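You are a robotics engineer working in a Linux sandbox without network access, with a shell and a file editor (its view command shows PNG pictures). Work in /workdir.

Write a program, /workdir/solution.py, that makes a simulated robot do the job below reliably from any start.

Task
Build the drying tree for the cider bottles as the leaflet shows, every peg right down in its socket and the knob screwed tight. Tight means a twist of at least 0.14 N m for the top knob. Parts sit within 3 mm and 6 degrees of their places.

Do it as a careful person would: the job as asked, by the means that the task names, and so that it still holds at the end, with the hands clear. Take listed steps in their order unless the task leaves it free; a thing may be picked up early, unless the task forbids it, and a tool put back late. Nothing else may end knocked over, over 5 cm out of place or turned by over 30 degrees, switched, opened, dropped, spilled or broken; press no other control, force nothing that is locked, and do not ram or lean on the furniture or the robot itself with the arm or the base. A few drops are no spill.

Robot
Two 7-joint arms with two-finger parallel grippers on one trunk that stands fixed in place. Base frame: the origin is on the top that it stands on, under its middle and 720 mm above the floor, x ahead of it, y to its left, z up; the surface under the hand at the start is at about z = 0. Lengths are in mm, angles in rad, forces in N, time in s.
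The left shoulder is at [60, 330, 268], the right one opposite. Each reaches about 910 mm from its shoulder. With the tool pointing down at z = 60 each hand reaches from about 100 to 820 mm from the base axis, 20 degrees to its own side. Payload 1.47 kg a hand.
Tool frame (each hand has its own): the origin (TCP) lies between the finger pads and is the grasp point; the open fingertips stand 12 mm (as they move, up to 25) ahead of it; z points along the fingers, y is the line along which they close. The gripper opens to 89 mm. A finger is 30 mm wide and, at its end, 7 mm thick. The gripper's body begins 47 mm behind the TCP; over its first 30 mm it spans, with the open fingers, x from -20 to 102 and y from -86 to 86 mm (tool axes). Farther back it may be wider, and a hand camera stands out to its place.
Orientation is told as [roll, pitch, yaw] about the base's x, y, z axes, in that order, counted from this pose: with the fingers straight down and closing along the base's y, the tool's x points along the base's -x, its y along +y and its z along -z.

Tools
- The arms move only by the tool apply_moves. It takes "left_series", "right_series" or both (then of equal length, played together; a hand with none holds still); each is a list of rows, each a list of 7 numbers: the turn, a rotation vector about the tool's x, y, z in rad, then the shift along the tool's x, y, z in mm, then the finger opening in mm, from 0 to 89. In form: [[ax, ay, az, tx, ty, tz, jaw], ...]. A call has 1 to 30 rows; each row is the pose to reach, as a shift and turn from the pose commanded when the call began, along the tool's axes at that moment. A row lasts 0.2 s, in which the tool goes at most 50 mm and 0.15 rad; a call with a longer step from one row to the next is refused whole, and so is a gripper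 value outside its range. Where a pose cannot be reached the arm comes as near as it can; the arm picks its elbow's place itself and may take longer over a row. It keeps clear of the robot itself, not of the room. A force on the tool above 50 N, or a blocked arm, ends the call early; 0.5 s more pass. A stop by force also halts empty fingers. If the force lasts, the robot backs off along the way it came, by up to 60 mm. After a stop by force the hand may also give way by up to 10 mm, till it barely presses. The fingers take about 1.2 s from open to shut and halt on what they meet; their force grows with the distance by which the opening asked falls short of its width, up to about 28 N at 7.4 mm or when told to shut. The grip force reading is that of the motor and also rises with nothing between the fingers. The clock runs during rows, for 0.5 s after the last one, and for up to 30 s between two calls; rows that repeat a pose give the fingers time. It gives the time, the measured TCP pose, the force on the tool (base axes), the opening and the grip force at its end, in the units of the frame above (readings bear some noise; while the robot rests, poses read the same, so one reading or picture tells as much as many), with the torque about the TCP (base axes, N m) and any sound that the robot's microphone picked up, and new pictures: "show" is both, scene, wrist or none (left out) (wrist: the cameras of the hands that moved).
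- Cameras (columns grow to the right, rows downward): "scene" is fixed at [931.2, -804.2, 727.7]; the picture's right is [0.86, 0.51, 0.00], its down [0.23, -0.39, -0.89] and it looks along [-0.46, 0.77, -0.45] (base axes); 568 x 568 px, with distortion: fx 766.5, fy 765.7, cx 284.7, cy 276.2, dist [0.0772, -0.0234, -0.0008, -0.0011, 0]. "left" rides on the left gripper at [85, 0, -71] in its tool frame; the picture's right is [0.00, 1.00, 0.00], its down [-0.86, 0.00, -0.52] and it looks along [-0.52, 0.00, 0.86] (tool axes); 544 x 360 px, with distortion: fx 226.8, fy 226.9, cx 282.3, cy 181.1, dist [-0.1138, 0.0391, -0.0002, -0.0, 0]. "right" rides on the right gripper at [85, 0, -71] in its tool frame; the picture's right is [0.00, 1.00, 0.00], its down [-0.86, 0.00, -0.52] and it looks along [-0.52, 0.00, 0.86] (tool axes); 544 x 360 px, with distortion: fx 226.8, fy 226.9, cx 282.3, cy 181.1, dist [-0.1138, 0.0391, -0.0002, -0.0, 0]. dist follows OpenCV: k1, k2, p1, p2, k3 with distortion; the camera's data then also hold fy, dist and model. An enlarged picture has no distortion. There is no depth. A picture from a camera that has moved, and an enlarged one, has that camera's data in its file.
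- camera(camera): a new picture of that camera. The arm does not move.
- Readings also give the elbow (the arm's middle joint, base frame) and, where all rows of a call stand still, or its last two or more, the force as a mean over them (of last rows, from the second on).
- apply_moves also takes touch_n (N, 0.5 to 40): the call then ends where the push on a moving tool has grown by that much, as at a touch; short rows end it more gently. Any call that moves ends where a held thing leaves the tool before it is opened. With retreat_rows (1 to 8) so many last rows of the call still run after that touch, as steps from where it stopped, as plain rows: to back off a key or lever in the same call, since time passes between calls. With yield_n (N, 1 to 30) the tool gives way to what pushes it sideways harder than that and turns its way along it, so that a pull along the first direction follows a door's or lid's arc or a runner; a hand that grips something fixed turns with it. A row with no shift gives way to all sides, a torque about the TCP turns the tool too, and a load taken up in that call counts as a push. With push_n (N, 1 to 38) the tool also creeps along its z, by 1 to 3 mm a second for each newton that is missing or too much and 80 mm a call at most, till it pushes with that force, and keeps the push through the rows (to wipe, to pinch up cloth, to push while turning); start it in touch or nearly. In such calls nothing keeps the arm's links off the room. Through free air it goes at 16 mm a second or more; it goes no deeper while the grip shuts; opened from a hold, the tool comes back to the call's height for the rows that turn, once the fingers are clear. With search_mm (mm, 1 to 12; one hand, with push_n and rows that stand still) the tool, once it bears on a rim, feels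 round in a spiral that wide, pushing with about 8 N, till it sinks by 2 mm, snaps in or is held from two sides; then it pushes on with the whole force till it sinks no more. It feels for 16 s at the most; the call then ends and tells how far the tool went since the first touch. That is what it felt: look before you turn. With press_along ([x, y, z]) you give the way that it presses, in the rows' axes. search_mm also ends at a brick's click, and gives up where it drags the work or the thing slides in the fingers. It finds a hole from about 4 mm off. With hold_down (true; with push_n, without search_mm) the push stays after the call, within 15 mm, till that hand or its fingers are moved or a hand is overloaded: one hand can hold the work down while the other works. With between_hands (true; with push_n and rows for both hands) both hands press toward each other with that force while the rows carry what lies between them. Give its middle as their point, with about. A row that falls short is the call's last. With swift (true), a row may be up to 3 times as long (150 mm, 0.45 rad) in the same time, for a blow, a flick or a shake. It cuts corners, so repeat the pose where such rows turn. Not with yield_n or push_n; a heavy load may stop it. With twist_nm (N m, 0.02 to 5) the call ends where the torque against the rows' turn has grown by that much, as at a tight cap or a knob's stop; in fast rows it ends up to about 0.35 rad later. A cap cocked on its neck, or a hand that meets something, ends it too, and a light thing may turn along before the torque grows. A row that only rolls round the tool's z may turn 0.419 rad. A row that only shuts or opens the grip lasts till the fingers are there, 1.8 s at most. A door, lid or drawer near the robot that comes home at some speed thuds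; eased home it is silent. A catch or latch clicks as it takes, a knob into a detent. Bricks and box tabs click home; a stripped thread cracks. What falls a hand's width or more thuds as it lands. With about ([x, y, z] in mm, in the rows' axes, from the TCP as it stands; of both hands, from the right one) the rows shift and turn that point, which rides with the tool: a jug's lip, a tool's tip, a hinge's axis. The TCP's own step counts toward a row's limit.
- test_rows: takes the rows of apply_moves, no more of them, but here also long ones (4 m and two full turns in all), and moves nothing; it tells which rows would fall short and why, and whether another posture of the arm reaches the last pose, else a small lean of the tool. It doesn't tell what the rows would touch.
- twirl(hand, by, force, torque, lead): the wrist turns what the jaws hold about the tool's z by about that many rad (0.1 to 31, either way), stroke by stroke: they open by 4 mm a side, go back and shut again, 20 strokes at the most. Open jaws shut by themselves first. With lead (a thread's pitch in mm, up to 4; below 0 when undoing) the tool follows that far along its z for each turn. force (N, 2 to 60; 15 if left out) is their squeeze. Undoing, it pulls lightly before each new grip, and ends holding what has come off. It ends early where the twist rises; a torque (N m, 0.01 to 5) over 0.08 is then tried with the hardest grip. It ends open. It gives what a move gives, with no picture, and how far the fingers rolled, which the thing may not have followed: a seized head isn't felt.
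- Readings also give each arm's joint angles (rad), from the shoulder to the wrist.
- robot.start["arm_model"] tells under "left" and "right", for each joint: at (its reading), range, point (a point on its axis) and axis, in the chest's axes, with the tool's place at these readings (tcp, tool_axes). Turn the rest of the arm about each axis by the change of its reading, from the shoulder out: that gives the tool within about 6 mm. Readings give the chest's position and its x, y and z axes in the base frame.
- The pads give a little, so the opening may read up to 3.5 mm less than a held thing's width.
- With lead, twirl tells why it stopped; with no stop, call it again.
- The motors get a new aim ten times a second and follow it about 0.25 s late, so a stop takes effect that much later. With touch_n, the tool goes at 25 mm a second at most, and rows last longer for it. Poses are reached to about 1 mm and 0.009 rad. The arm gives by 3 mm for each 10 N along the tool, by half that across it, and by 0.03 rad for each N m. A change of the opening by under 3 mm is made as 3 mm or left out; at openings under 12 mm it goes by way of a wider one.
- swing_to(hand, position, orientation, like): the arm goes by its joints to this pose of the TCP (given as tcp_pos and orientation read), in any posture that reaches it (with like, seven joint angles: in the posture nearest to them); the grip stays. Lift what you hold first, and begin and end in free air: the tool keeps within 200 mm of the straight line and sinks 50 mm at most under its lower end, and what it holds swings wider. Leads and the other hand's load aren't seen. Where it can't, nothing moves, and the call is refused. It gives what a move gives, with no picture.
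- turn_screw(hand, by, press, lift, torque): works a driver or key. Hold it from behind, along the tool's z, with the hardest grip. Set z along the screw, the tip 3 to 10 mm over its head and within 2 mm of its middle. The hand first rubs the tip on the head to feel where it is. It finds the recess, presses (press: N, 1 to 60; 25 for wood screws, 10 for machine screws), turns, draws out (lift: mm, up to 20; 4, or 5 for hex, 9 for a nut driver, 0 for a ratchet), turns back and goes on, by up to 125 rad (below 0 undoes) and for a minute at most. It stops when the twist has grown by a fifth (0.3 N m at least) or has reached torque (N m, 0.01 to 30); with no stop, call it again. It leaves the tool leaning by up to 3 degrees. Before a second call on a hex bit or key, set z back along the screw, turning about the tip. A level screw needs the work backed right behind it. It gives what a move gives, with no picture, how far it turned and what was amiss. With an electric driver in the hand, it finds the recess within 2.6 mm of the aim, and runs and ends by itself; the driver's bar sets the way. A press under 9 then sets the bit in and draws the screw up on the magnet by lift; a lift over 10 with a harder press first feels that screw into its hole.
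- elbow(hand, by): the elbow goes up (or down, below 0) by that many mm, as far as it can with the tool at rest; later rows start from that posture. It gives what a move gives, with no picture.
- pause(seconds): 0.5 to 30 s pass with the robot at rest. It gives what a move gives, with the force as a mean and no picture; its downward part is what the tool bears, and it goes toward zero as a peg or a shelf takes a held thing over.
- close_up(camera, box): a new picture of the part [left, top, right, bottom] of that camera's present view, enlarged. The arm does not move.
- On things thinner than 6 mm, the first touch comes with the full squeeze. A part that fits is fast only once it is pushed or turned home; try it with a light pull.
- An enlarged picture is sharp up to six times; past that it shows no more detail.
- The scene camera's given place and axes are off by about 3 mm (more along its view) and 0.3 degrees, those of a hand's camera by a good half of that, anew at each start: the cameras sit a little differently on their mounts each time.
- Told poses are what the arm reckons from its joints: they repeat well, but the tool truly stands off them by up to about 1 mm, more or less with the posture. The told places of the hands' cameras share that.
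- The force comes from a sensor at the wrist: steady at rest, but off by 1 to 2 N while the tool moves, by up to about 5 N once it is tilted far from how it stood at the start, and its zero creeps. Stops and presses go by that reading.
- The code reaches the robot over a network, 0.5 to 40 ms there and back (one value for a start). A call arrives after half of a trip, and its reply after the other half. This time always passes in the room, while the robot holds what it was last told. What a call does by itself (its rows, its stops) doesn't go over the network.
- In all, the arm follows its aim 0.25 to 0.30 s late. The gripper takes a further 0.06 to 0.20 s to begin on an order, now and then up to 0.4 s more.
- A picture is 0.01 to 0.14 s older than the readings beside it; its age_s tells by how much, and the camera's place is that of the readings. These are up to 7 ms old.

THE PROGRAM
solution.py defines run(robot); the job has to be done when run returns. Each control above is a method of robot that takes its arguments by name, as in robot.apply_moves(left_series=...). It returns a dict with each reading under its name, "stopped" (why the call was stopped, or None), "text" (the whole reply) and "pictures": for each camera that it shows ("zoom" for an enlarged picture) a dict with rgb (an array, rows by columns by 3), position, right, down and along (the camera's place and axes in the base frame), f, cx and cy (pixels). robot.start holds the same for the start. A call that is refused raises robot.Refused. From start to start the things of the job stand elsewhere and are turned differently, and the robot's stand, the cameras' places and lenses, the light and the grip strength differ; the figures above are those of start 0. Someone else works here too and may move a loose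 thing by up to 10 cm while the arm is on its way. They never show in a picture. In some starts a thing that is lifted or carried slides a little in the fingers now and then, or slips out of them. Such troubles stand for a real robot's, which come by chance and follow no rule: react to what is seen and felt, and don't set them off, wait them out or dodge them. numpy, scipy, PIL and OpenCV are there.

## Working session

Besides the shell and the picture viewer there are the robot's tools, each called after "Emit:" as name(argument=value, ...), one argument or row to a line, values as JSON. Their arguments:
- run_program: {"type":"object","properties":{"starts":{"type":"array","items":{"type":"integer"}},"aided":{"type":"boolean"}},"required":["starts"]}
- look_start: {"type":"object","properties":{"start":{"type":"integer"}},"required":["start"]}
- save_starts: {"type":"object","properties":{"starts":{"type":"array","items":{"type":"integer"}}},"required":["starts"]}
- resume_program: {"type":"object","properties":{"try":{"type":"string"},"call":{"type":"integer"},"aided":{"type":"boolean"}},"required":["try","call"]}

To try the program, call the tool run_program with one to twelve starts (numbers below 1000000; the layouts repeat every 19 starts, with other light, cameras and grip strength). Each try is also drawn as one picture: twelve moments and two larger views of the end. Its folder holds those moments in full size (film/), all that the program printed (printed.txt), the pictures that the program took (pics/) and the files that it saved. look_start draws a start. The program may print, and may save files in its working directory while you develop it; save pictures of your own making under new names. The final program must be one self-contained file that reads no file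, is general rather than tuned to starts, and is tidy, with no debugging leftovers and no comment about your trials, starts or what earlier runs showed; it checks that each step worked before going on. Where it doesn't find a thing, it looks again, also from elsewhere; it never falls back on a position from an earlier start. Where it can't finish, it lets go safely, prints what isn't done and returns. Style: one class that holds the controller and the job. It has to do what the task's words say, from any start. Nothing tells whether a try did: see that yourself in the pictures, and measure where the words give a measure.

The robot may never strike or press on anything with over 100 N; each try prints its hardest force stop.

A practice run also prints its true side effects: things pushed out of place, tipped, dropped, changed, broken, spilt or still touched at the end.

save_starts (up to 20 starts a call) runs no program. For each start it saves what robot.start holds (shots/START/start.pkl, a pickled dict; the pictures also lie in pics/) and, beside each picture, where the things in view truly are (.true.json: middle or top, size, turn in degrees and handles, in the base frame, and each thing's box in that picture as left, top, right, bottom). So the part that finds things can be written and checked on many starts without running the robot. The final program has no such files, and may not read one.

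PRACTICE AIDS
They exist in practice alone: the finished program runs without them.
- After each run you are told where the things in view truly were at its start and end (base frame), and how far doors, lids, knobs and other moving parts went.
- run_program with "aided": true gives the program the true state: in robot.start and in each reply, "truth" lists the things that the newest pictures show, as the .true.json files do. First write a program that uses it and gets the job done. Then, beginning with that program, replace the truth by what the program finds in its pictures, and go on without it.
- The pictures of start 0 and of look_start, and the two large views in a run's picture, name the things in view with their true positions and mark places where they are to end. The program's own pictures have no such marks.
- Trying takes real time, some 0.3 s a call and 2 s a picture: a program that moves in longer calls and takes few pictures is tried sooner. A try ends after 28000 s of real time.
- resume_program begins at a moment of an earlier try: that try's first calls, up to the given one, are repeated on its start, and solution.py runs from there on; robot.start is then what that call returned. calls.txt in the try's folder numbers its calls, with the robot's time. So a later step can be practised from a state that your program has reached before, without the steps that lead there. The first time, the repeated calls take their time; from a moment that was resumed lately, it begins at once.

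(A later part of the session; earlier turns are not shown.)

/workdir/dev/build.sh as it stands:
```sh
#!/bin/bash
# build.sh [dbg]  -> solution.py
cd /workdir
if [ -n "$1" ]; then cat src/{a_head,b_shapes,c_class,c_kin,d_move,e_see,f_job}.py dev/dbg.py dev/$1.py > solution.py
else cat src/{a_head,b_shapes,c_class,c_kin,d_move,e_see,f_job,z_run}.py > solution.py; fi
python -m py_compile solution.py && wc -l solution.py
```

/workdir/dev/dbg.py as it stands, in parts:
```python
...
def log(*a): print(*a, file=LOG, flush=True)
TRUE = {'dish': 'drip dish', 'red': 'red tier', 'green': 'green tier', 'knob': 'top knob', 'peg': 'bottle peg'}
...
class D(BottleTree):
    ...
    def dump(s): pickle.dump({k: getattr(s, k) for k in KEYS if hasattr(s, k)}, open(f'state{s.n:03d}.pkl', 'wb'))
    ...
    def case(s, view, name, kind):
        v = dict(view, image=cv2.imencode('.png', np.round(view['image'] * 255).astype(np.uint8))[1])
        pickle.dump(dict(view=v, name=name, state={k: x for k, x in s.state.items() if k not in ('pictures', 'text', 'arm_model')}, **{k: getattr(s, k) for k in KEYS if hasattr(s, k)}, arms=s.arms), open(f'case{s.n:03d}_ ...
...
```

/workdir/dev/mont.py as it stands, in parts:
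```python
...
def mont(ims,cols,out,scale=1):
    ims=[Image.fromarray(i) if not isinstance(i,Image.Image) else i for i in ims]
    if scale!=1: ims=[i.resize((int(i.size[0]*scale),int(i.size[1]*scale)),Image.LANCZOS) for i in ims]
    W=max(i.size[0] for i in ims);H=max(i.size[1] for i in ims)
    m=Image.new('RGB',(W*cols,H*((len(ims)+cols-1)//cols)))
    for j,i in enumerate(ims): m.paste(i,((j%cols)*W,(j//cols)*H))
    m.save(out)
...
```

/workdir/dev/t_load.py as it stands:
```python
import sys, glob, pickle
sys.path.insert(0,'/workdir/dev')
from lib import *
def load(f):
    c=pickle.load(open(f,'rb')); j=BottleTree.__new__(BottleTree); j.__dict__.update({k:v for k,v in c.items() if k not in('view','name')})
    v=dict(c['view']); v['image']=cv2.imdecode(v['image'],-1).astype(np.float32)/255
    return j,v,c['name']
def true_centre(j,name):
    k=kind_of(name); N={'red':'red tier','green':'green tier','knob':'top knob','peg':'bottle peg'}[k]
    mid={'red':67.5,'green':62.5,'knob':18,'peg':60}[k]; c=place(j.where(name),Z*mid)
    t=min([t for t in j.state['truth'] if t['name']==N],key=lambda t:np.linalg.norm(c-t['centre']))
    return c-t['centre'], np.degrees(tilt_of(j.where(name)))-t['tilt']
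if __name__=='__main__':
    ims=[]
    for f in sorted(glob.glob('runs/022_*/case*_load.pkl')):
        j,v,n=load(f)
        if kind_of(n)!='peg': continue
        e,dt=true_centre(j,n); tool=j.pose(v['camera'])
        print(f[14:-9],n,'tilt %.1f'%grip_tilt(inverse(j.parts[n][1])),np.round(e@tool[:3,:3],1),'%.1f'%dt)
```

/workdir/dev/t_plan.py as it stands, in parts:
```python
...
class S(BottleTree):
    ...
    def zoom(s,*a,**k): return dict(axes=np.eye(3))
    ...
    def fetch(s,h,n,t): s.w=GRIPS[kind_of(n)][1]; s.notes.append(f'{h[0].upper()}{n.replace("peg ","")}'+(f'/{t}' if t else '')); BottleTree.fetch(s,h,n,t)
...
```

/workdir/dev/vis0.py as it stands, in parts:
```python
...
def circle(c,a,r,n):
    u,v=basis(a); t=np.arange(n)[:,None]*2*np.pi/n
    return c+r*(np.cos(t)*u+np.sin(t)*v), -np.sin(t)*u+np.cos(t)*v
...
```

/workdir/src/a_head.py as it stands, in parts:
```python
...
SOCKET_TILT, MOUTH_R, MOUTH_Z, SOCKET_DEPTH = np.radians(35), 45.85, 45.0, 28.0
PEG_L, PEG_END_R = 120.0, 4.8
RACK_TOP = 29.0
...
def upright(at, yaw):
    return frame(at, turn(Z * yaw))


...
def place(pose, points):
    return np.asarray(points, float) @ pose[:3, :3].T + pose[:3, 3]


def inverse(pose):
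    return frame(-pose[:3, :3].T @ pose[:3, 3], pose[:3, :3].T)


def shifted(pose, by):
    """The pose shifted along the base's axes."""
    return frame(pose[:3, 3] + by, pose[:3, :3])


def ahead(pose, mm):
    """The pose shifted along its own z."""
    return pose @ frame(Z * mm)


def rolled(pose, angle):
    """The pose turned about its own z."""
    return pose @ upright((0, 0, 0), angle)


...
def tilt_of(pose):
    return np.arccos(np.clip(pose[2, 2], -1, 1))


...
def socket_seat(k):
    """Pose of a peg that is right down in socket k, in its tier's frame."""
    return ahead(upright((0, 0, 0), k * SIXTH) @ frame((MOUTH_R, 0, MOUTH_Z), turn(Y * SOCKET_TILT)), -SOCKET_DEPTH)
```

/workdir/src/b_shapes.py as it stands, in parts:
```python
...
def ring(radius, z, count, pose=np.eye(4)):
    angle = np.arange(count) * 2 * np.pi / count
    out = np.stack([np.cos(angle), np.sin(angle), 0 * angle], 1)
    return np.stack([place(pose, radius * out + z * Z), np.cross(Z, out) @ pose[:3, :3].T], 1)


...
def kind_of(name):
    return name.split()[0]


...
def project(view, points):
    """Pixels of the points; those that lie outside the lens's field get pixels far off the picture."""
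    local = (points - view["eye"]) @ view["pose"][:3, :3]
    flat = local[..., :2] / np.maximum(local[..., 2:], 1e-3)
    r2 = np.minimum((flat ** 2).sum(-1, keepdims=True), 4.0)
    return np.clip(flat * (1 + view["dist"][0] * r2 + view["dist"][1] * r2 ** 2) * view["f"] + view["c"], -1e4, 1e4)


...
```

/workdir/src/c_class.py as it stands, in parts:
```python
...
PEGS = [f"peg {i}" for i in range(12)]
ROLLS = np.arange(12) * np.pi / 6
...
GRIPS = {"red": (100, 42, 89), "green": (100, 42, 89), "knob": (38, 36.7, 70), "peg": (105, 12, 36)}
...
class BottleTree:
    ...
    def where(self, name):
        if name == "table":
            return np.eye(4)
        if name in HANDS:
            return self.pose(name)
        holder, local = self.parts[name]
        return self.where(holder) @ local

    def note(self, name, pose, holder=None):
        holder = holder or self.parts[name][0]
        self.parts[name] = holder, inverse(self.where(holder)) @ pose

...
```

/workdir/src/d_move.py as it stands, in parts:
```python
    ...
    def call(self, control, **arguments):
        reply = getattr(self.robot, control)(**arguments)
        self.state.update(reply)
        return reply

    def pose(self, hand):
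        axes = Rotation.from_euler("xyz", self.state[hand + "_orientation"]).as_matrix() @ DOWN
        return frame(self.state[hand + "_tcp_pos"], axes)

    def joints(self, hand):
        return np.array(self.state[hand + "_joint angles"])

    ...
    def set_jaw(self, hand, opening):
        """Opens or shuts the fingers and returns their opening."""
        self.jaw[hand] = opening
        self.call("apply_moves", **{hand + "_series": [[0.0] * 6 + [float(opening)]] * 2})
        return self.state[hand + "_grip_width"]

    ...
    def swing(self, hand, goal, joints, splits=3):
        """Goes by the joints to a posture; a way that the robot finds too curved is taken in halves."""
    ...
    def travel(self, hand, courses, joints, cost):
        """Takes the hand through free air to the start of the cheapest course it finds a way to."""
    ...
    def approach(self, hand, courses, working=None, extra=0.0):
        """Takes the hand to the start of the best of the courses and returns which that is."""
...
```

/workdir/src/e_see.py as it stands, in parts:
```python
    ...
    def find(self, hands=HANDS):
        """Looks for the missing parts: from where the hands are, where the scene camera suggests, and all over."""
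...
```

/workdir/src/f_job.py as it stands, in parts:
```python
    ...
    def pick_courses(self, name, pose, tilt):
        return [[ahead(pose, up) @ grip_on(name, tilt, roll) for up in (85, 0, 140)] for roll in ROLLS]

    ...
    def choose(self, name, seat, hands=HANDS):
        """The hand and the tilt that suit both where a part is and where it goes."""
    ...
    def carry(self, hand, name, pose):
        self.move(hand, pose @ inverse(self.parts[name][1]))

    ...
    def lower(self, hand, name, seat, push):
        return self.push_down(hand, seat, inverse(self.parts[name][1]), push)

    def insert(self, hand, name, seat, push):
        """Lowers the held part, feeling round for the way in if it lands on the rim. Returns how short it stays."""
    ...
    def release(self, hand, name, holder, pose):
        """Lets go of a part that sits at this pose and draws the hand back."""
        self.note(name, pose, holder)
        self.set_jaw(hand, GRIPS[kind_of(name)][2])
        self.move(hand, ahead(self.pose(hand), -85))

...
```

```bash
cd /workdir; python dev/t_load.py | tr -s ' ' | paste - - 
```

```text
19/case080 peg 4 tilt -0.6 [ 0.1 -0.1 -0.8] -0.0	19/case101 peg 2 tilt -0.3 [ 0.9 0.1 -0.4] 0.1
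19/case121 peg 5 tilt -0.0 [-1.2 0.9 1. ] 0.2	19/case148 peg 8 tilt 0.0 [ 2. 0.8 -0. ] 0.6
19/case168 peg 11 tilt -0.0 [0.8 0.5 0.6] 0.7	19/case188 peg 10 tilt -0.0 [0. 0.8 0.4] -0.7
19/case190 peg 10 tilt -0.0 [-3. 1. 4.5] -3.0	19/case286 peg 1 tilt -0.3 [-1.1 0.6 0.9] 0.4
19/case288 peg 1 tilt -0.3 [-1.2 0.9 1.4] 0.5	19/case310 peg 0 tilt -0.0 [-1. 0.5 0.3] 0.0
19/case337 peg 7 tilt -0.0 [ 1.6 0.6 -0.2] -0.8	19/case370 peg 3 tilt -0.0 [-0.1 1.3 -0.3] -0.2
19/case390 peg 6 tilt -0.0 [ 0.4 0.5 -0.1] -0.3	19/case412 peg 9 tilt 0.0 [2. 0.4 0.9] -0.0
20/case083 peg 6 tilt -0.0 [ 1.1 -0.4 -0.1] -0.1	20/case107 peg 11 tilt -0.0 [-0.6 0.4 -0.4] 0.2
20/case132 peg 0 tilt 0.0 [ 0.5 0.2 -0.8] -0.1	20/case154 peg 2 tilt 0.0 [ 0. -0.5 -0.3] -0.2
20/case179 peg 8 tilt -0.0 [-0.5 -0.2 -0.2] 0.0	20/case181 peg 8 tilt -0.1 [ 7.1 -1.3 0.3] -7.2
20/case183 peg 8 tilt 0.0 [ 1.8 -0.8 -1.9] 0.1	20/case213 peg 1 tilt 0.0 [-0.3 -0. -0.7] -0.2
20/case320 peg 9 tilt 0.0 [0.5 0.4 0.3] 0.9	20/case322 peg 9 tilt 0.0 [ 0.4 -0.5 -0.3] 0.4
20/case345 peg 5 tilt 0.0 [ 0.4 0.1 -0.7] -0.2	20/case347 peg 5 tilt -0.0 [-3.1 -0.8 3.5] 0.7
20/case377 peg 10 tilt -0.0 [-0.9 0.1 0.4] 0.2	20/case400 peg 7 tilt 0.0 [-0.3 0.1 0.3] -0.1
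20/case420 peg 4 tilt -0.0 [ 0.5 -0.5 -0.6] 0.1	20/case438 peg 3 tilt -0.0 [ 1. -0.2 -0.7] 0.1
22/case081 peg 8 tilt 0.0 [0.8 0.4 0. ] 0.3	22/case101 peg 7 tilt -0.0 [-0.4 -0.6 0.9] 0.1
22/case122 peg 2 tilt 0.0 [-1.3 -0.2 0.4] -0.3	22/case124 peg 2 tilt -0.0 [-4.9 0.5 4. ] -2.3
22/case152 peg 5 tilt 0.0 [-0.2 -1.7 0.9] 0.1	22/case170 peg 6 tilt -0.0 [ 0.3 -1. 0.2] -0.3
22/case190 peg 4 tilt -0.0 [-1.2 0.9 1. ] -0.0	22/case283 peg 11 tilt 0.3 [-0.1 0.5 -0.5] -0.2
22/case285 peg 11 tilt 0.2 [-3.5 0.4 5.6] -3.4	22/case317 peg 1 tilt 0.0 [-0.9 -1.1 0.3] -0.0
22/case344 peg 10 tilt -0.0 [-0.1 -0.1 -0.2] -0.0	22/case365 peg 3 tilt 0.0 [-1.5 0.3 0.8] -0.2
22/case386 peg 9 tilt -0.0 [0. 0.1 0.4] 0.1	22/case407 peg 0 tilt -0.0 [-1.5 0.3 1. ] -0.2
23/case100 peg 11 tilt 0.3 [ 0.5 -0.5 -0.4] 0.3	23/case102 peg 11 tilt 0.3 [ 0.3 -0.6 2. ] -2.3
23/case134 peg 2 tilt 0.0 [-1.2 -0.1 -0.5] 0.0	23/case157 peg 9 tilt 0.0 [ 0.1 -0.9 -0.3] -0.0
23/case177 peg 6 tilt 0.0 [ 0.1 -0.6 0.3] -0.2	23/case200 peg 4 tilt -0.0 [-1. -0.1 0.4] -0.0
23/case220 peg 8 tilt 0.0 [-1. 0. 0.] -0.1	23/case309 peg 1 tilt 0.3 [0.4 0.3 0.6] -0.0
23/case311 peg 1 tilt 0.3 [-1.9 0.7 3.5] -1.8	23/case342 peg 7 tilt -0.0 [-0.1 -0.5 0.2] -0.1
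23/case365 peg 3 tilt 0.0 [ 0.1 -0.3 0.2] 0.6	23/case387 peg 10 tilt 0.0 [-0.6 -0.2 0.6] 0.5
23/case405 peg 0 tilt 0.0 [-1.3 0.2 0.8] -0.2	23/case425 peg 5 tilt 0.0 [-1.3 -0.2 0.6] -0.2
24/case094 peg 4 tilt 0.3 [-1. 0.3 0.7] 0.1	24/case116 peg 6 tilt 0.0 [-1.8 -0.4 -0.8] -0.0
24/case136 peg 2 tilt 0.0 [-1.6 0.6 -0.9] -0.1	24/case157 peg 11 tilt 0.0 [ 0.1 -0.5 0.1] -0.1
24/case180 peg 8 tilt 0.0 [-2.1 -0.1 -0.3] 0.5	24/case182 peg 8 tilt -0.0 [-2. -0.3 -0.1] -0.2
24/case204 peg 9 tilt 0.0 [-0.3 0.4 0.3] -0.4	24/case313 peg 1 tilt -0.0 [-1.4 -0.1 0.1] 0.4
24/case315 peg 1 tilt -0.0 [-4.5 0.8 4.4] -2.0	24/case343 peg 0 tilt 0.3 [-1.2 -0. 0.5] 0.1
24/case345 peg 0 tilt 0.2 [-0.7 -1.1 5.6] -6.1	
```

```bash
cd /workdir; cat > tmp/t1.py <<'E'
import sys; sys.path.insert(0,'/workdir/dev')
from t_load import *
ims=[]
for f in ['19/case370','20/case154','22/case386','23/case177','23/case100','24/case343','19/case080','19/case101']:
    j,v,n=load(f'runs/022_start{f}_load.pkl'); p=j.where(n)
    for z,rings in((120,[(4.5,120),(6,117)]),(0,[(4.5,0),(6,3)])):
        u=project(v,place(p,[Z*z]))[0]; h=40 if z else 20; s=200/h
        M=np.array([[s,0,200-s*u[0]],[0,s,200-s*u[1]]])
        im=cv2.warpAffine((np.clip(v['image'],0,1)**0.7*255).astype(np.uint8),M,(400,400),flags=cv2.INTER_CUBIC)
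        for (r,zz),col in zip(rings,((255,255,0),(255,0,255))):
            for q in project(v,place(p,ring(r,zz,24)[:,0])): cv2.circle(im,tuple(int(x) for x in np.round(M@[*q,1])),1,col,-1)
        ims.append(im)
mont(ims,4,'tmp/m.png')
E
python tmp/t1.py
```

```text
(no output)
```

View /workdir/tmp/m.png

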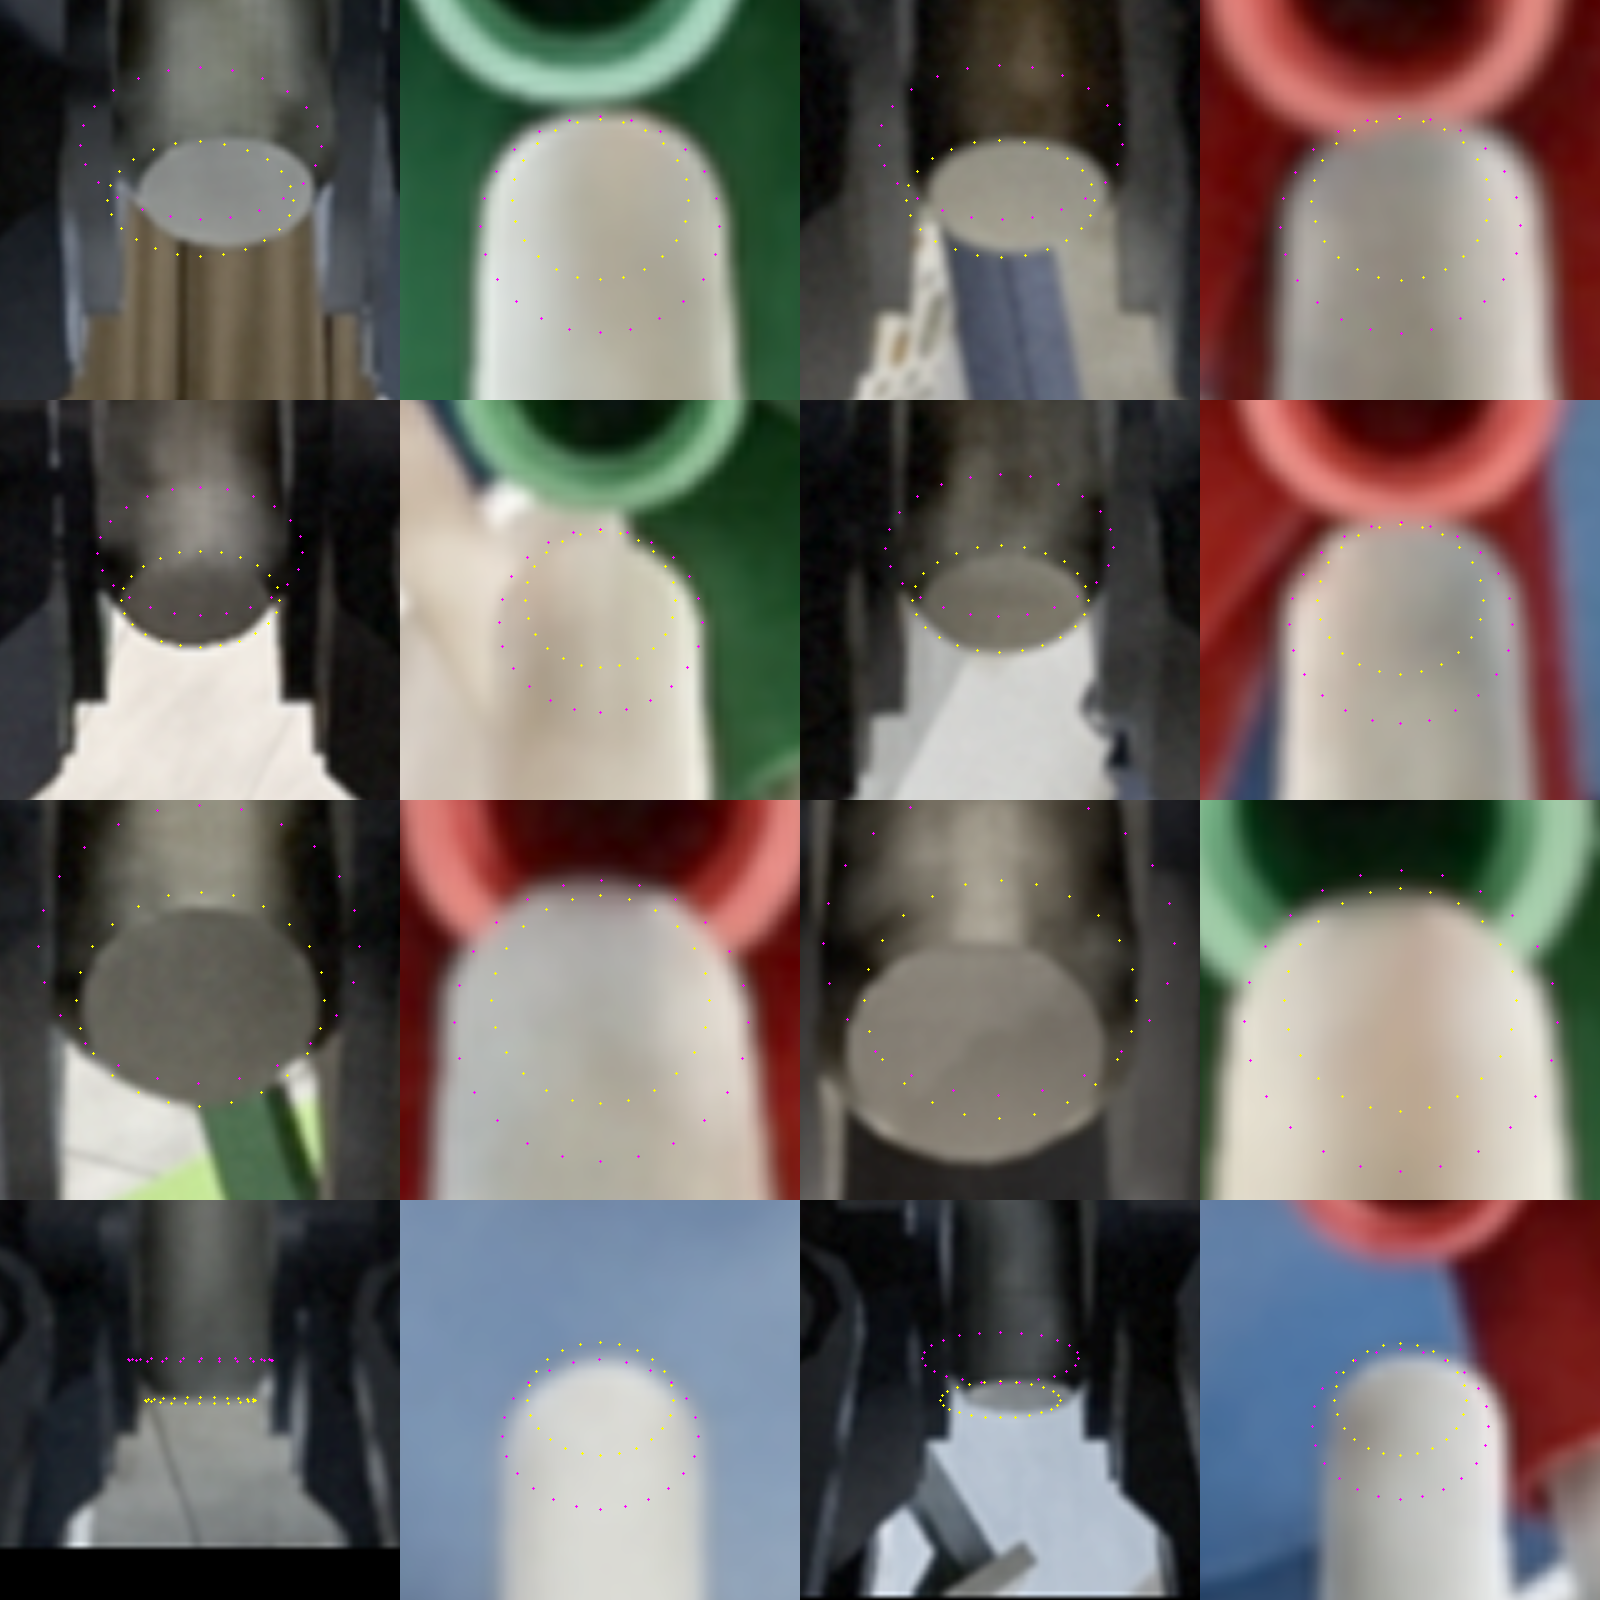

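```bash
cd /workdir; grep -n "put_tier red" runs/022_start24/log.txt; sed -n '/put_tier red/,/put_peg red/p' runs/022_start24/log.txt | cut -c1-250 | sed -n 8,52p
```

```text
57:47 t=55.3 put_tier red
88:66 t=101.0 put_tier red
  51 65.8 apply l  [328.3, -199.0, 183.6] [-0.005, 0.0, 2.227] F [-0.3, 0.3, 0.0] w 88.8 0.0 
  52 measure red True share 0.87 [ 327.31 -199.26   -0.14] yaw -22.6 moved [-1.92 -0.49  1.67] err [-1.66  0.67 -0.64] yaw -0.6 tilt 0.1/0
  53 67.4 apply l  [328.0, -199.3, 144.4] [0.007, 0.004, 2.227] F [-0.1, 0.3, 0.2] w 88.8 0.1 
  54 measure red True share 0.84 [ 327.63 -199.1    -0.32] yaw -22.6 moved [ 0.32  0.16 -0.18] err [-1.4   0.92 -0.82] yaw -0.6 tilt 0.0/0
  55 68.5 apply l  [327.6, -198.7, 139.5] [-0.005, 0.002, 2.218] F [-0.3, 0.2, 0.2] w 88.8 0.0 
  56 70.9 apply l {'touch_n': 6} [327.6, -199.1, 99.5] [0.002, -0.004, 2.227] F [-0.1, 0.2, 0.0] w 88.8 0.1 
  57 72.8 apply l  [327.7, -199.0, 99.6] [0.004, -0.004, 2.227] F [-0.1, 0.3, 0.2] w 42.0 27.0 
  58 74.1 apply l  [327.5, -199.1, 134.6] [0.002, -0.004, 2.227] F [-0.4, 0.4, -1.6] w 42.0 27.5 
  59 75.6 apply l  [326.8, -199.1, 239.8] [0.002, -0.004, 2.227] F [0.1, 0.1, -1.1] w 42.0 27.4 
59 t=75.6 bring left red dish
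  60 78.0 swing l  [414.7, 64.8, 202.6] [0.005, -0.002, 2.513] F [-0.3, 0.0, -1.4] w 42.0 26.5 
  travel left cost 0.8 posture off 0.11
  61 79.7 apply l  [415.0, 66.9, 200.6] [0.005, -0.002, 2.515] F [-0.4, 0.3, -1.2] w 42.0 27.1 
  62 load red False shares [0.32 0.4 ] slid [0. 0. 0.] [0. 0. 0.] err [-0.96  0.84 26.18] yaw -0.1 tilt 0.1/0
  62 measure dish True share 0.90 [413.73  66.96   0.11] yaw 23.9 moved [-1.12  1.19  0.08] err [-2.28  0.98  0.11] yaw -0.1 tilt 0.0/0
  63 81.1 apply l  [413.4, 67.1, 178.1] [0.002, -0.009, 2.519] F [0.0, 0.3, -1.3] w 42.0 27.2 
63 t=81.1 push_down left 10
  64 82.7 apply l {'touch_n': 10} [414.5, 66.1, 176.0] [0.002, -0.009, 2.519] F [-0.6, 0.7, 0.5] w 42.0 27.3 ['stopped in row 6 (left hand): TOUCH']
  short 26.0
  65 99.9 apply l {'push_n': 10, 'search_mm': 4} [414.0, 66.3, 175.8] [0.003, 0.0, 2.529] F [-0.1, 0.6, 6.2] w 42.0 27.5 ['the left tool went since the first touch: [-0.5, 0.2, -0.2]']
65 FAIL in put_tier: the red does not go into its place
65 t=99.9 back_out
  66 101.0 apply l  [414.6, 66.2, 196.6] [0.006, -0.015, 2.501] F [-0.1, 0.1, -1.3] w 42.0 26.9 
66 t=101.0 find
66 t=101.0 put_tier red
66 t=101.0 bring left red dish
  67 102.3 swing l  [381.7, 28.4, 190.7] [0.066, -0.034, 2.008] F [-0.2, 0.0, -1.1] w 42.0 27.1 
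  68 103.3 swing l  [384.9, -3.8, 229.5] [0.019, 0.068, 1.731] F [-0.2, 0.0, -1.1] w 42.0 26.8 
  69 104.6 swing l  [413.2, 66.9, 202.0] [0.002, -0.005, 1.474] F [-0.2, 0.0, -1.3] w 42.0 27.5 
  travel left cost 0.9 posture off 0.08
  70 105.5 apply l  [414.0, 67.2, 202.0] [0.002, -0.005, 1.464] F [-0.3, -0.3, -1.2] w 42.0 27.2 
  71 load red True shares [0.34 0.44] slid [ 5.55 -0.3  17.05] [-0.13 -1.03 -0.02] err [-1.26 -3.66  8.51] yaw 0.7 tilt 1.1/1
  71 measure dish True share 0.96 [413.86  66.7   -0.15] yaw 23.9 moved [ 0.13 -0.26 -0.26] err [-2.13  0.74 -0.15] yaw -0.1 tilt 0.1/0
  72 106.9 apply l  [414.5, 72.7, 219.2] [0.005, 0.014, 1.464] F [0.0, 0.0, -1.4] w 42.0 27.3 
  73 load red True shares [0.44 0.69] slid [-6.1   0.73  8.06] [0.06 2.72 0.17] err [-1.35  0.63  1.01] yaw 0.6 tilt 2.7/2
  73 measure dish True share 0.95 [413.71  66.64  -0.17] yaw 23.9 moved [-0.15 -0.06 -0.02] err [-2.29  0.67 -0.17] yaw -0.1 tilt 0.1/0
  74 108.3 apply l  [413.8, 66.9, 226.4] [0.002, -0.026, 1.471] F [0.0, 0.1, -1.3] w 42.0 27.2 
  75 load red True shares [0.66 0.76] slid [0.7  0.29 0.84] [ 0.55 -0.55  0.  ] err [-1.4  -0.07  0.31] yaw -0.1 tilt 0.6/1
  75 measure dish True share 0.95 [414.    66.34  -0.2 ] yaw 23.9 moved [ 0.29 -0.29 -0.03] err [-2.    0.37 -0.2 ] yaw -0.1 tilt 0.0/0
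  76 109.7 apply l  [414.7, 66.5, 203.3] [0.012, -0.031, 1.471] F [-0.3, 0.1, -1.4] w 42.0 27.0 
76 t=109.7 push_down left 10
  77 113.8 apply l {'touch_n': 10} [415.0, 65.7, 175.6] [0.014, -0.024, 1.473] F [-0.1, 0.4, 0.3] w 42.0 27.1 ['stopped in row 18 (left hand): TOUCH']
  short 0.2
77 t=113.8 release left red dish
  78 115.5 apply l  [414.9, 65.6, 175.5] [0.014, -0.024, 1.473] F [-0.3, -0.1, 0.0] w 88.4 0.1 
```

```bash
cd /workdir; grep -n -B8 -A32 "peg 3 is not where" runs/022_start19/log.txt | cut -c1-200 | sed -n 1,44p
```

```text
521-345 t=709.1 fetch left peg 3 0.0
522-  346 711.6 apply l  [136.4, 233.3, 423.0] [-0.606, 0.161, 1.794] F [0.1, -0.3, 0.4] w 35.6 0.1 ['the left upper arm leant on something, up to 19 N', 'hardest press of base, trunk or arm so far: 6
523-  347 713.7 swing l  [226.9, 176.6, 442.7] [-0.604, -0.007, 2.325] F [-0.2, -0.6, -0.2] w 35.6 0.0 ['the left upper arm leant on something, up to 18 N', 'hardest press of base, trunk or arm so far
524-  348 715.6 swing l  [332.1, 356.4, 341.4] [-0.352, -0.007, -3.13] F [0.0, -0.1, -0.7] w 35.6 0.1 ['hardest press of base, trunk or arm so far: 61 N', 'stops so far: 3']
525-  349 717.1 swing l  [315.7, 455.6, 195.1] [0.005, -0.002, -2.667] F [0.1, 0.0, -0.1] w 35.6 0.0 ['hardest press of base, trunk or arm so far: 61 N', 'stops so far: 3']
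526-  travel left cost 1.0 posture off 0.01
527-  350 718.1 apply l  [316.3, 454.5, 196.2] [0.002, 0.007, -2.677] F [-0.1, -0.4, 0.0] w 35.6 0.1 ['hardest press of base, trunk or arm so far: 61 N', 'stops so far: 3']
528-  351 measure rack 0 False share 0.37 [290.41 456.31  -0.2 ] yaw -93.0 moved [0. 0. 0.] 
529:351 FAIL in fetch: the peg 3 is not where it was
530:351 FAIL in put_peg: the peg 3 is not where it was
531-351 t=718.1 back_out
532-  352 719.2 apply l  [315.7, 455.5, 196.0] [0.004, -0.002, -2.669] F [0.1, -0.5, 0.1] w 35.6 0.0 ['hardest press of base, trunk or arm so far: 61 N', 'stops so far: 3']
533-352 t=719.2 find
534-  354 measure rack 0 True share 0.78 [324.59 448.15  -0.85] yaw -94.4 moved [-0.41 -1.85 -0.85] 
535-354 t=719.2 put_peg green
536-354 t=719.2 fetch left peg 3 0.0
537-  355 722.0 apply l  [315.7, 455.5, 196.0] [0.004, -0.002, -2.669] F [0.0, -0.5, 0.1] w 35.6 0.0 ['hardest press of base, trunk or arm so far: 61 N', 'stops so far: 3']
538-  356 723.4 swing l  [350.6, 446.6, 195.7] [0.002, -0.004, 3.063] F [0.0, -0.1, 0.0] w 35.6 0.0 ['hardest press of base, trunk or arm so far: 61 N', 'stops so far: 3']
539-  travel left cost 0.5 posture off 0.01
540-  357 724.4 apply l  [350.6, 446.1, 195.2] [-0.004, 0.003, 3.065] F [0.0, -0.3, 0.0] w 35.6 0.1 ['hardest press of base, trunk or arm so far: 61 N', 'stops so far: 3']
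541-  358 measure rack 0 True share 0.74 [324.74 448.01   0.01] yaw -94.3 moved [ 0.15 -0.14  0.87] 
542-  358 lean peg 3 share 0.64 err [ 0.9  -2.03  0.07] yaw  tilt 0.2/0
543-  359 725.8 apply l  [351.0, 445.7, 155.3] [0.001, -0.003, 3.074] F [-0.1, -0.5, -0.1] w 35.6 0.1 ['hardest press of base, trunk or arm so far: 61 N', 'stops so far: 3']
544-  360 measure rack 0 True share 0.71 [324.5  448.15  -0.02] yaw -94.3 moved [-0.24  0.13 -0.04] 
545-  360 lean peg 3 share 0.64 err [ 0.33 -1.87  0.03] yaw  tilt 0.3/0
546-  361 726.8 apply l  [350.0, 446.4, 151.5] [0.002, 0.011, 3.065] F [0.1, -0.5, 0.2] w 35.6 0.1 ['hardest press of base, trunk or arm so far: 61 N', 'stops so far: 3']
547-  362 729.4 apply l {'touch_n': 6} [349.8, 446.1, 110.5] [-0.003, 0.002, 3.065] F [0.2, -0.1, -0.1] w 35.6 0.0 ['hardest press of base, trunk or arm so far: 61 N', 'stops so far: 3']
548-  363 730.9 apply l  [349.8, 446.1, 110.4] [-0.005, 0.002, 3.065] F [0.3, 0.5, 0.1] w 12.0 26.7 ['hardest press of base, trunk or arm so far: 61 N', 'stops so far: 3']
549-  364 732.3 apply l  [349.5, 446.0, 146.1] [-0.003, 0.002, 3.065] F [-0.1, -0.4, -0.2] w 12.0 27.0 ['hardest press of base, trunk or arm so far: 61 N', 'stops so far: 3']
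550-  365 733.9 apply l  [349.5, 446.0, 250.7] [-0.003, 0.002, 3.065] F [-0.2, -0.4, -0.1] w 12.0 26.8 ['hardest press of base, trunk or arm so far: 61 N', 'stops so far: 3']
551-365 t=733.9 bring left peg 3 green
552-  366 735.4 swing l  [397.9, 290.2, 352.8] [0.061, -0.145, 2.738] F [0.0, -0.3, -0.5] w 12.0 27.0 ['hardest press of base, trunk or arm so far: 61 N', 'stops so far: 3']
553-  367 736.4 swing l  [409.1, 292.8, 403.7] [-0.082, -0.14, 2.749] F [-0.4, -0.6, 0.1] w 12.0 26.9 ['hardest press of base, trunk or arm so far: 61 N', 'stops so far: 3']
554-  368 737.8 swing l  [381.1, 134.4, 322.1] [-0.002, -0.612, 2.386] F [-0.2, -0.2, -0.8] w 12.0 27.2 ['hardest press of base, trunk or arm so far: 61 N', 'stops so far: 3']
555-  travel left cost 1.3 posture off 0.02
556-  369 738.8 apply l  [381.4, 134.7, 322.9] [-0.002, -0.611, 2.379] F [-0.2, -0.5, -0.6] w 12.0 27.1 ['hardest press of base, trunk or arm so far: 61 N', 'stops so far: 3']
557-  370 load peg 3 True shares [0.75 0.73] slid [-0.28  0.59  0.57] [ 0.13  0.08 -0.  ] err [-1.53 -1.04 -0.03] yaw  tilt 34.7/35
558-  370 measure green True share 0.91 [291.89 219.61 164.8 ] yaw -101.4 moved [ 0.67  0.58 -0.18] err [-0.34 -1.52 -0.7 ] yaw -0.4 tilt 0.2/0
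559-  371 740.2 apply l  [374.5, 146.5, 301.4] [-0.002, -0.613, 2.414] F [-0.2, -0.2, -0.8] w 12.0 26.5 ['hardest press of base, trunk or arm so far: 61 N', 'stops so far: 3']
560-371 t=740.2 push_down left 16
561-  372 745.7 apply l {'touch_n': 16} [358.7, 161.7, 271.8] [-0.002, -0.607, 2.421] F [0.4, -1.2, 0.3] w 12.0 26.6 ['hardest press of base, trunk or arm so far: 61 N', 'stops so far: 3', 'stopped in
562-  short -1.8
```

```bash
cd /workdir
python - <<'E'
import json
t=json.load(open('/workdir/shots/5/pics/000_scene.true.json'))
print(t.keys()); 
for x in t['things'][:3]: print(x)
print([x['name'] for x in t['things']])
E
sed -i 's/PEG_L, PEG_END_R = 120.0, 4.8/PEG_L, PEG_END_R = 120.0, 4.25/' src/a_head.py
cat > dev/slipx.py <<'E'
class S(D):
    keep = False
    def sight(s, hand, name): return True
    def everything(s):
        T = {}
        for c in ('scene',):
            for t in s.call('camera', camera=c)['truth']: T[t['name'], tuple(t['centre'])] = t
        return list(T.values())
    def from_truth(s, T):
        for n, m in TRUE.items():
            for t in T:
                if t['name'] == m and n != 'peg' and t['tilt'] < 5:
                    s.note(n, upright((*t['centre'][:2], 0), np.radians(t['yaw'] + 30 * (n == 'dish'))), 'table'); s.ground[n] = s.where(n)
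        pegs = sorted([t for t in T if t['name'] == 'bottle peg'], key=lambda t: t['centre'][0] + 2 * t['centre'][1])
        if len(pegs) == 12:
            for k in (0, 1):
                g = pegs[6 * k:6 * k + 6]; n = f'rack {k}'
                s.note(n, upright(np.mean([t['centre'] for t in g], 0) * (1, 1, 0), np.radians(g[0]['yaw'])), 'table'); s.ground[n] = s.where(n)
    def slid(s, hand, name, tag):
        T = s.call('camera', camera=hand)['truth']; k = kind_of(name)
        c = place(s.where(name), Z * {'red': 67.5, 'green': 62.5, 'knob': 18, 'peg': 60}[k])
        T = [t for t in T if t['name'] == TRUE[k]]
        if not T: return np.zeros(3)
        t = min(T, key=lambda t: np.linalg.norm(c - t['centre'])); e = t['centre'] - c; dt = t['tilt'] - np.degrees(tilt_of(s.where(name)))
        log('  SLID?', name, tag, e, dt)
        if np.linalg.norm(e) > 3.5 or abs(dt) > 3:
            print(s.n, 'slid', name, tag, 'base', e, 'tool', e @ s.pose(hand)[:3, :3], 'dtilt %.0f' % dt)
            s.case(s.zoom(hand, [name], 40), name, 'slid'); s.note(name, shifted(s.where(name), e))
        return e
    def trip(s, name):
        holder, local = s.parts[name]; home = s.where(name)
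        hand, tilt = s.choose(name, home)
        s.set_jaw(hand, GRIPS[kind_of(name)][2])
        courses = s.pick_courses(name, home, tilt); s.approach(hand, courses, name)
        T = s.call('camera', camera=hand)['truth']; c = place(home, Z * 60)
        t = min([t for t in T if t['name'] == TRUE[kind_of(name)]], key=lambda t: np.linalg.norm(c - t['centre']))
        d = (t['centre'] - c) * (1, 1, 0)
        if np.linalg.norm(d) > 5: print(s.n, 'moved', name, d); s.from_truth(s.everything()); home = s.where(name)
        s.fetch(hand, name, tilt); top = s.pose(hand); q = s.joints(hand)
        dish = s.where('dish'); grip = inverse(s.parts[name][1])
        seats = [rolled(ahead(dish, 165) @ socket_seat(k), r) for k in range(6) for r in ROLLS[::2]] if name in PEGS else [rolled(ahead(dish, 100), r) for r in ROLLS]
        s.approach(hand, [[ahead(seat, 40) @ grip] for seat in seats], name)
        s.slid(hand, name, 'there')
        s.travel(hand, [[top]], q[None, None], np.zeros(1))
        s.slid(hand, name, 'back')
        s.carry(hand, name, ahead(home, 40)); s.lower(hand, name, home, 4); s.release(hand, name, holder, home); s.dump()
def run(robot):
    j = S(robot); j.halt_on_slip = True; j.from_truth(j.everything()); j.missing = []; done = 0
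    if len(j.ground) < 6:
        j.missing = [n for n in ("dish", "red", "green", "knob", "rack 0", "rack 1") if n not in j.ground]
        j.find()
    try:
        for name in ['red', *PEGS[0:12:3], 'green', 'knob', *PEGS[1:12:3]]:
            j.trip(name); done += 1
    except (Halt, RuntimeError) as e: print('HALT', e)
    print('trips', done, 'calls', j.n, 't', j.state['t'])
E
dev/build.sh slipx
```

```text
dict_keys(['time_s', 'things'])
{'name': 'drip dish', 'centre': [416.0, 66.0, 35.0], 'size': [248.0, 248.0, 70.0], 'yaw': -126.0, 'tilt': 0, 'foot_top_z': [0.0, 70.0], 'box': [188, 279, 379, 395]}
{'name': 'red tier', 'centre': [329.0, -200.0, 68.0], 'size': [108.0, 96.0, 135.0], 'yaw': 38.0, 'tilt': 0, 'foot_top_z': [0.0, 135.0], 'box': [239, 382, 352, 517]}
{'name': 'green tier', 'centre': [639.0, 185.0, 63.0], 'size': [108.0, 96.0, 125.0], 'yaw': 175.0, 'tilt': 0, 'foot_top_z': [0.0, 125.0], 'box': [361, 199, 428, 282]}
['drip dish', 'red tier', 'green tier', 'bottle peg', 'bottle peg', 'bottle peg', 'bottle peg', 'bottle peg', 'bottle peg', 'bottle peg', 'bottle peg', 'bottle peg', 'bottle peg', 'bottle peg', 'bottle peg', 'top knob']
1392 solution.py
```

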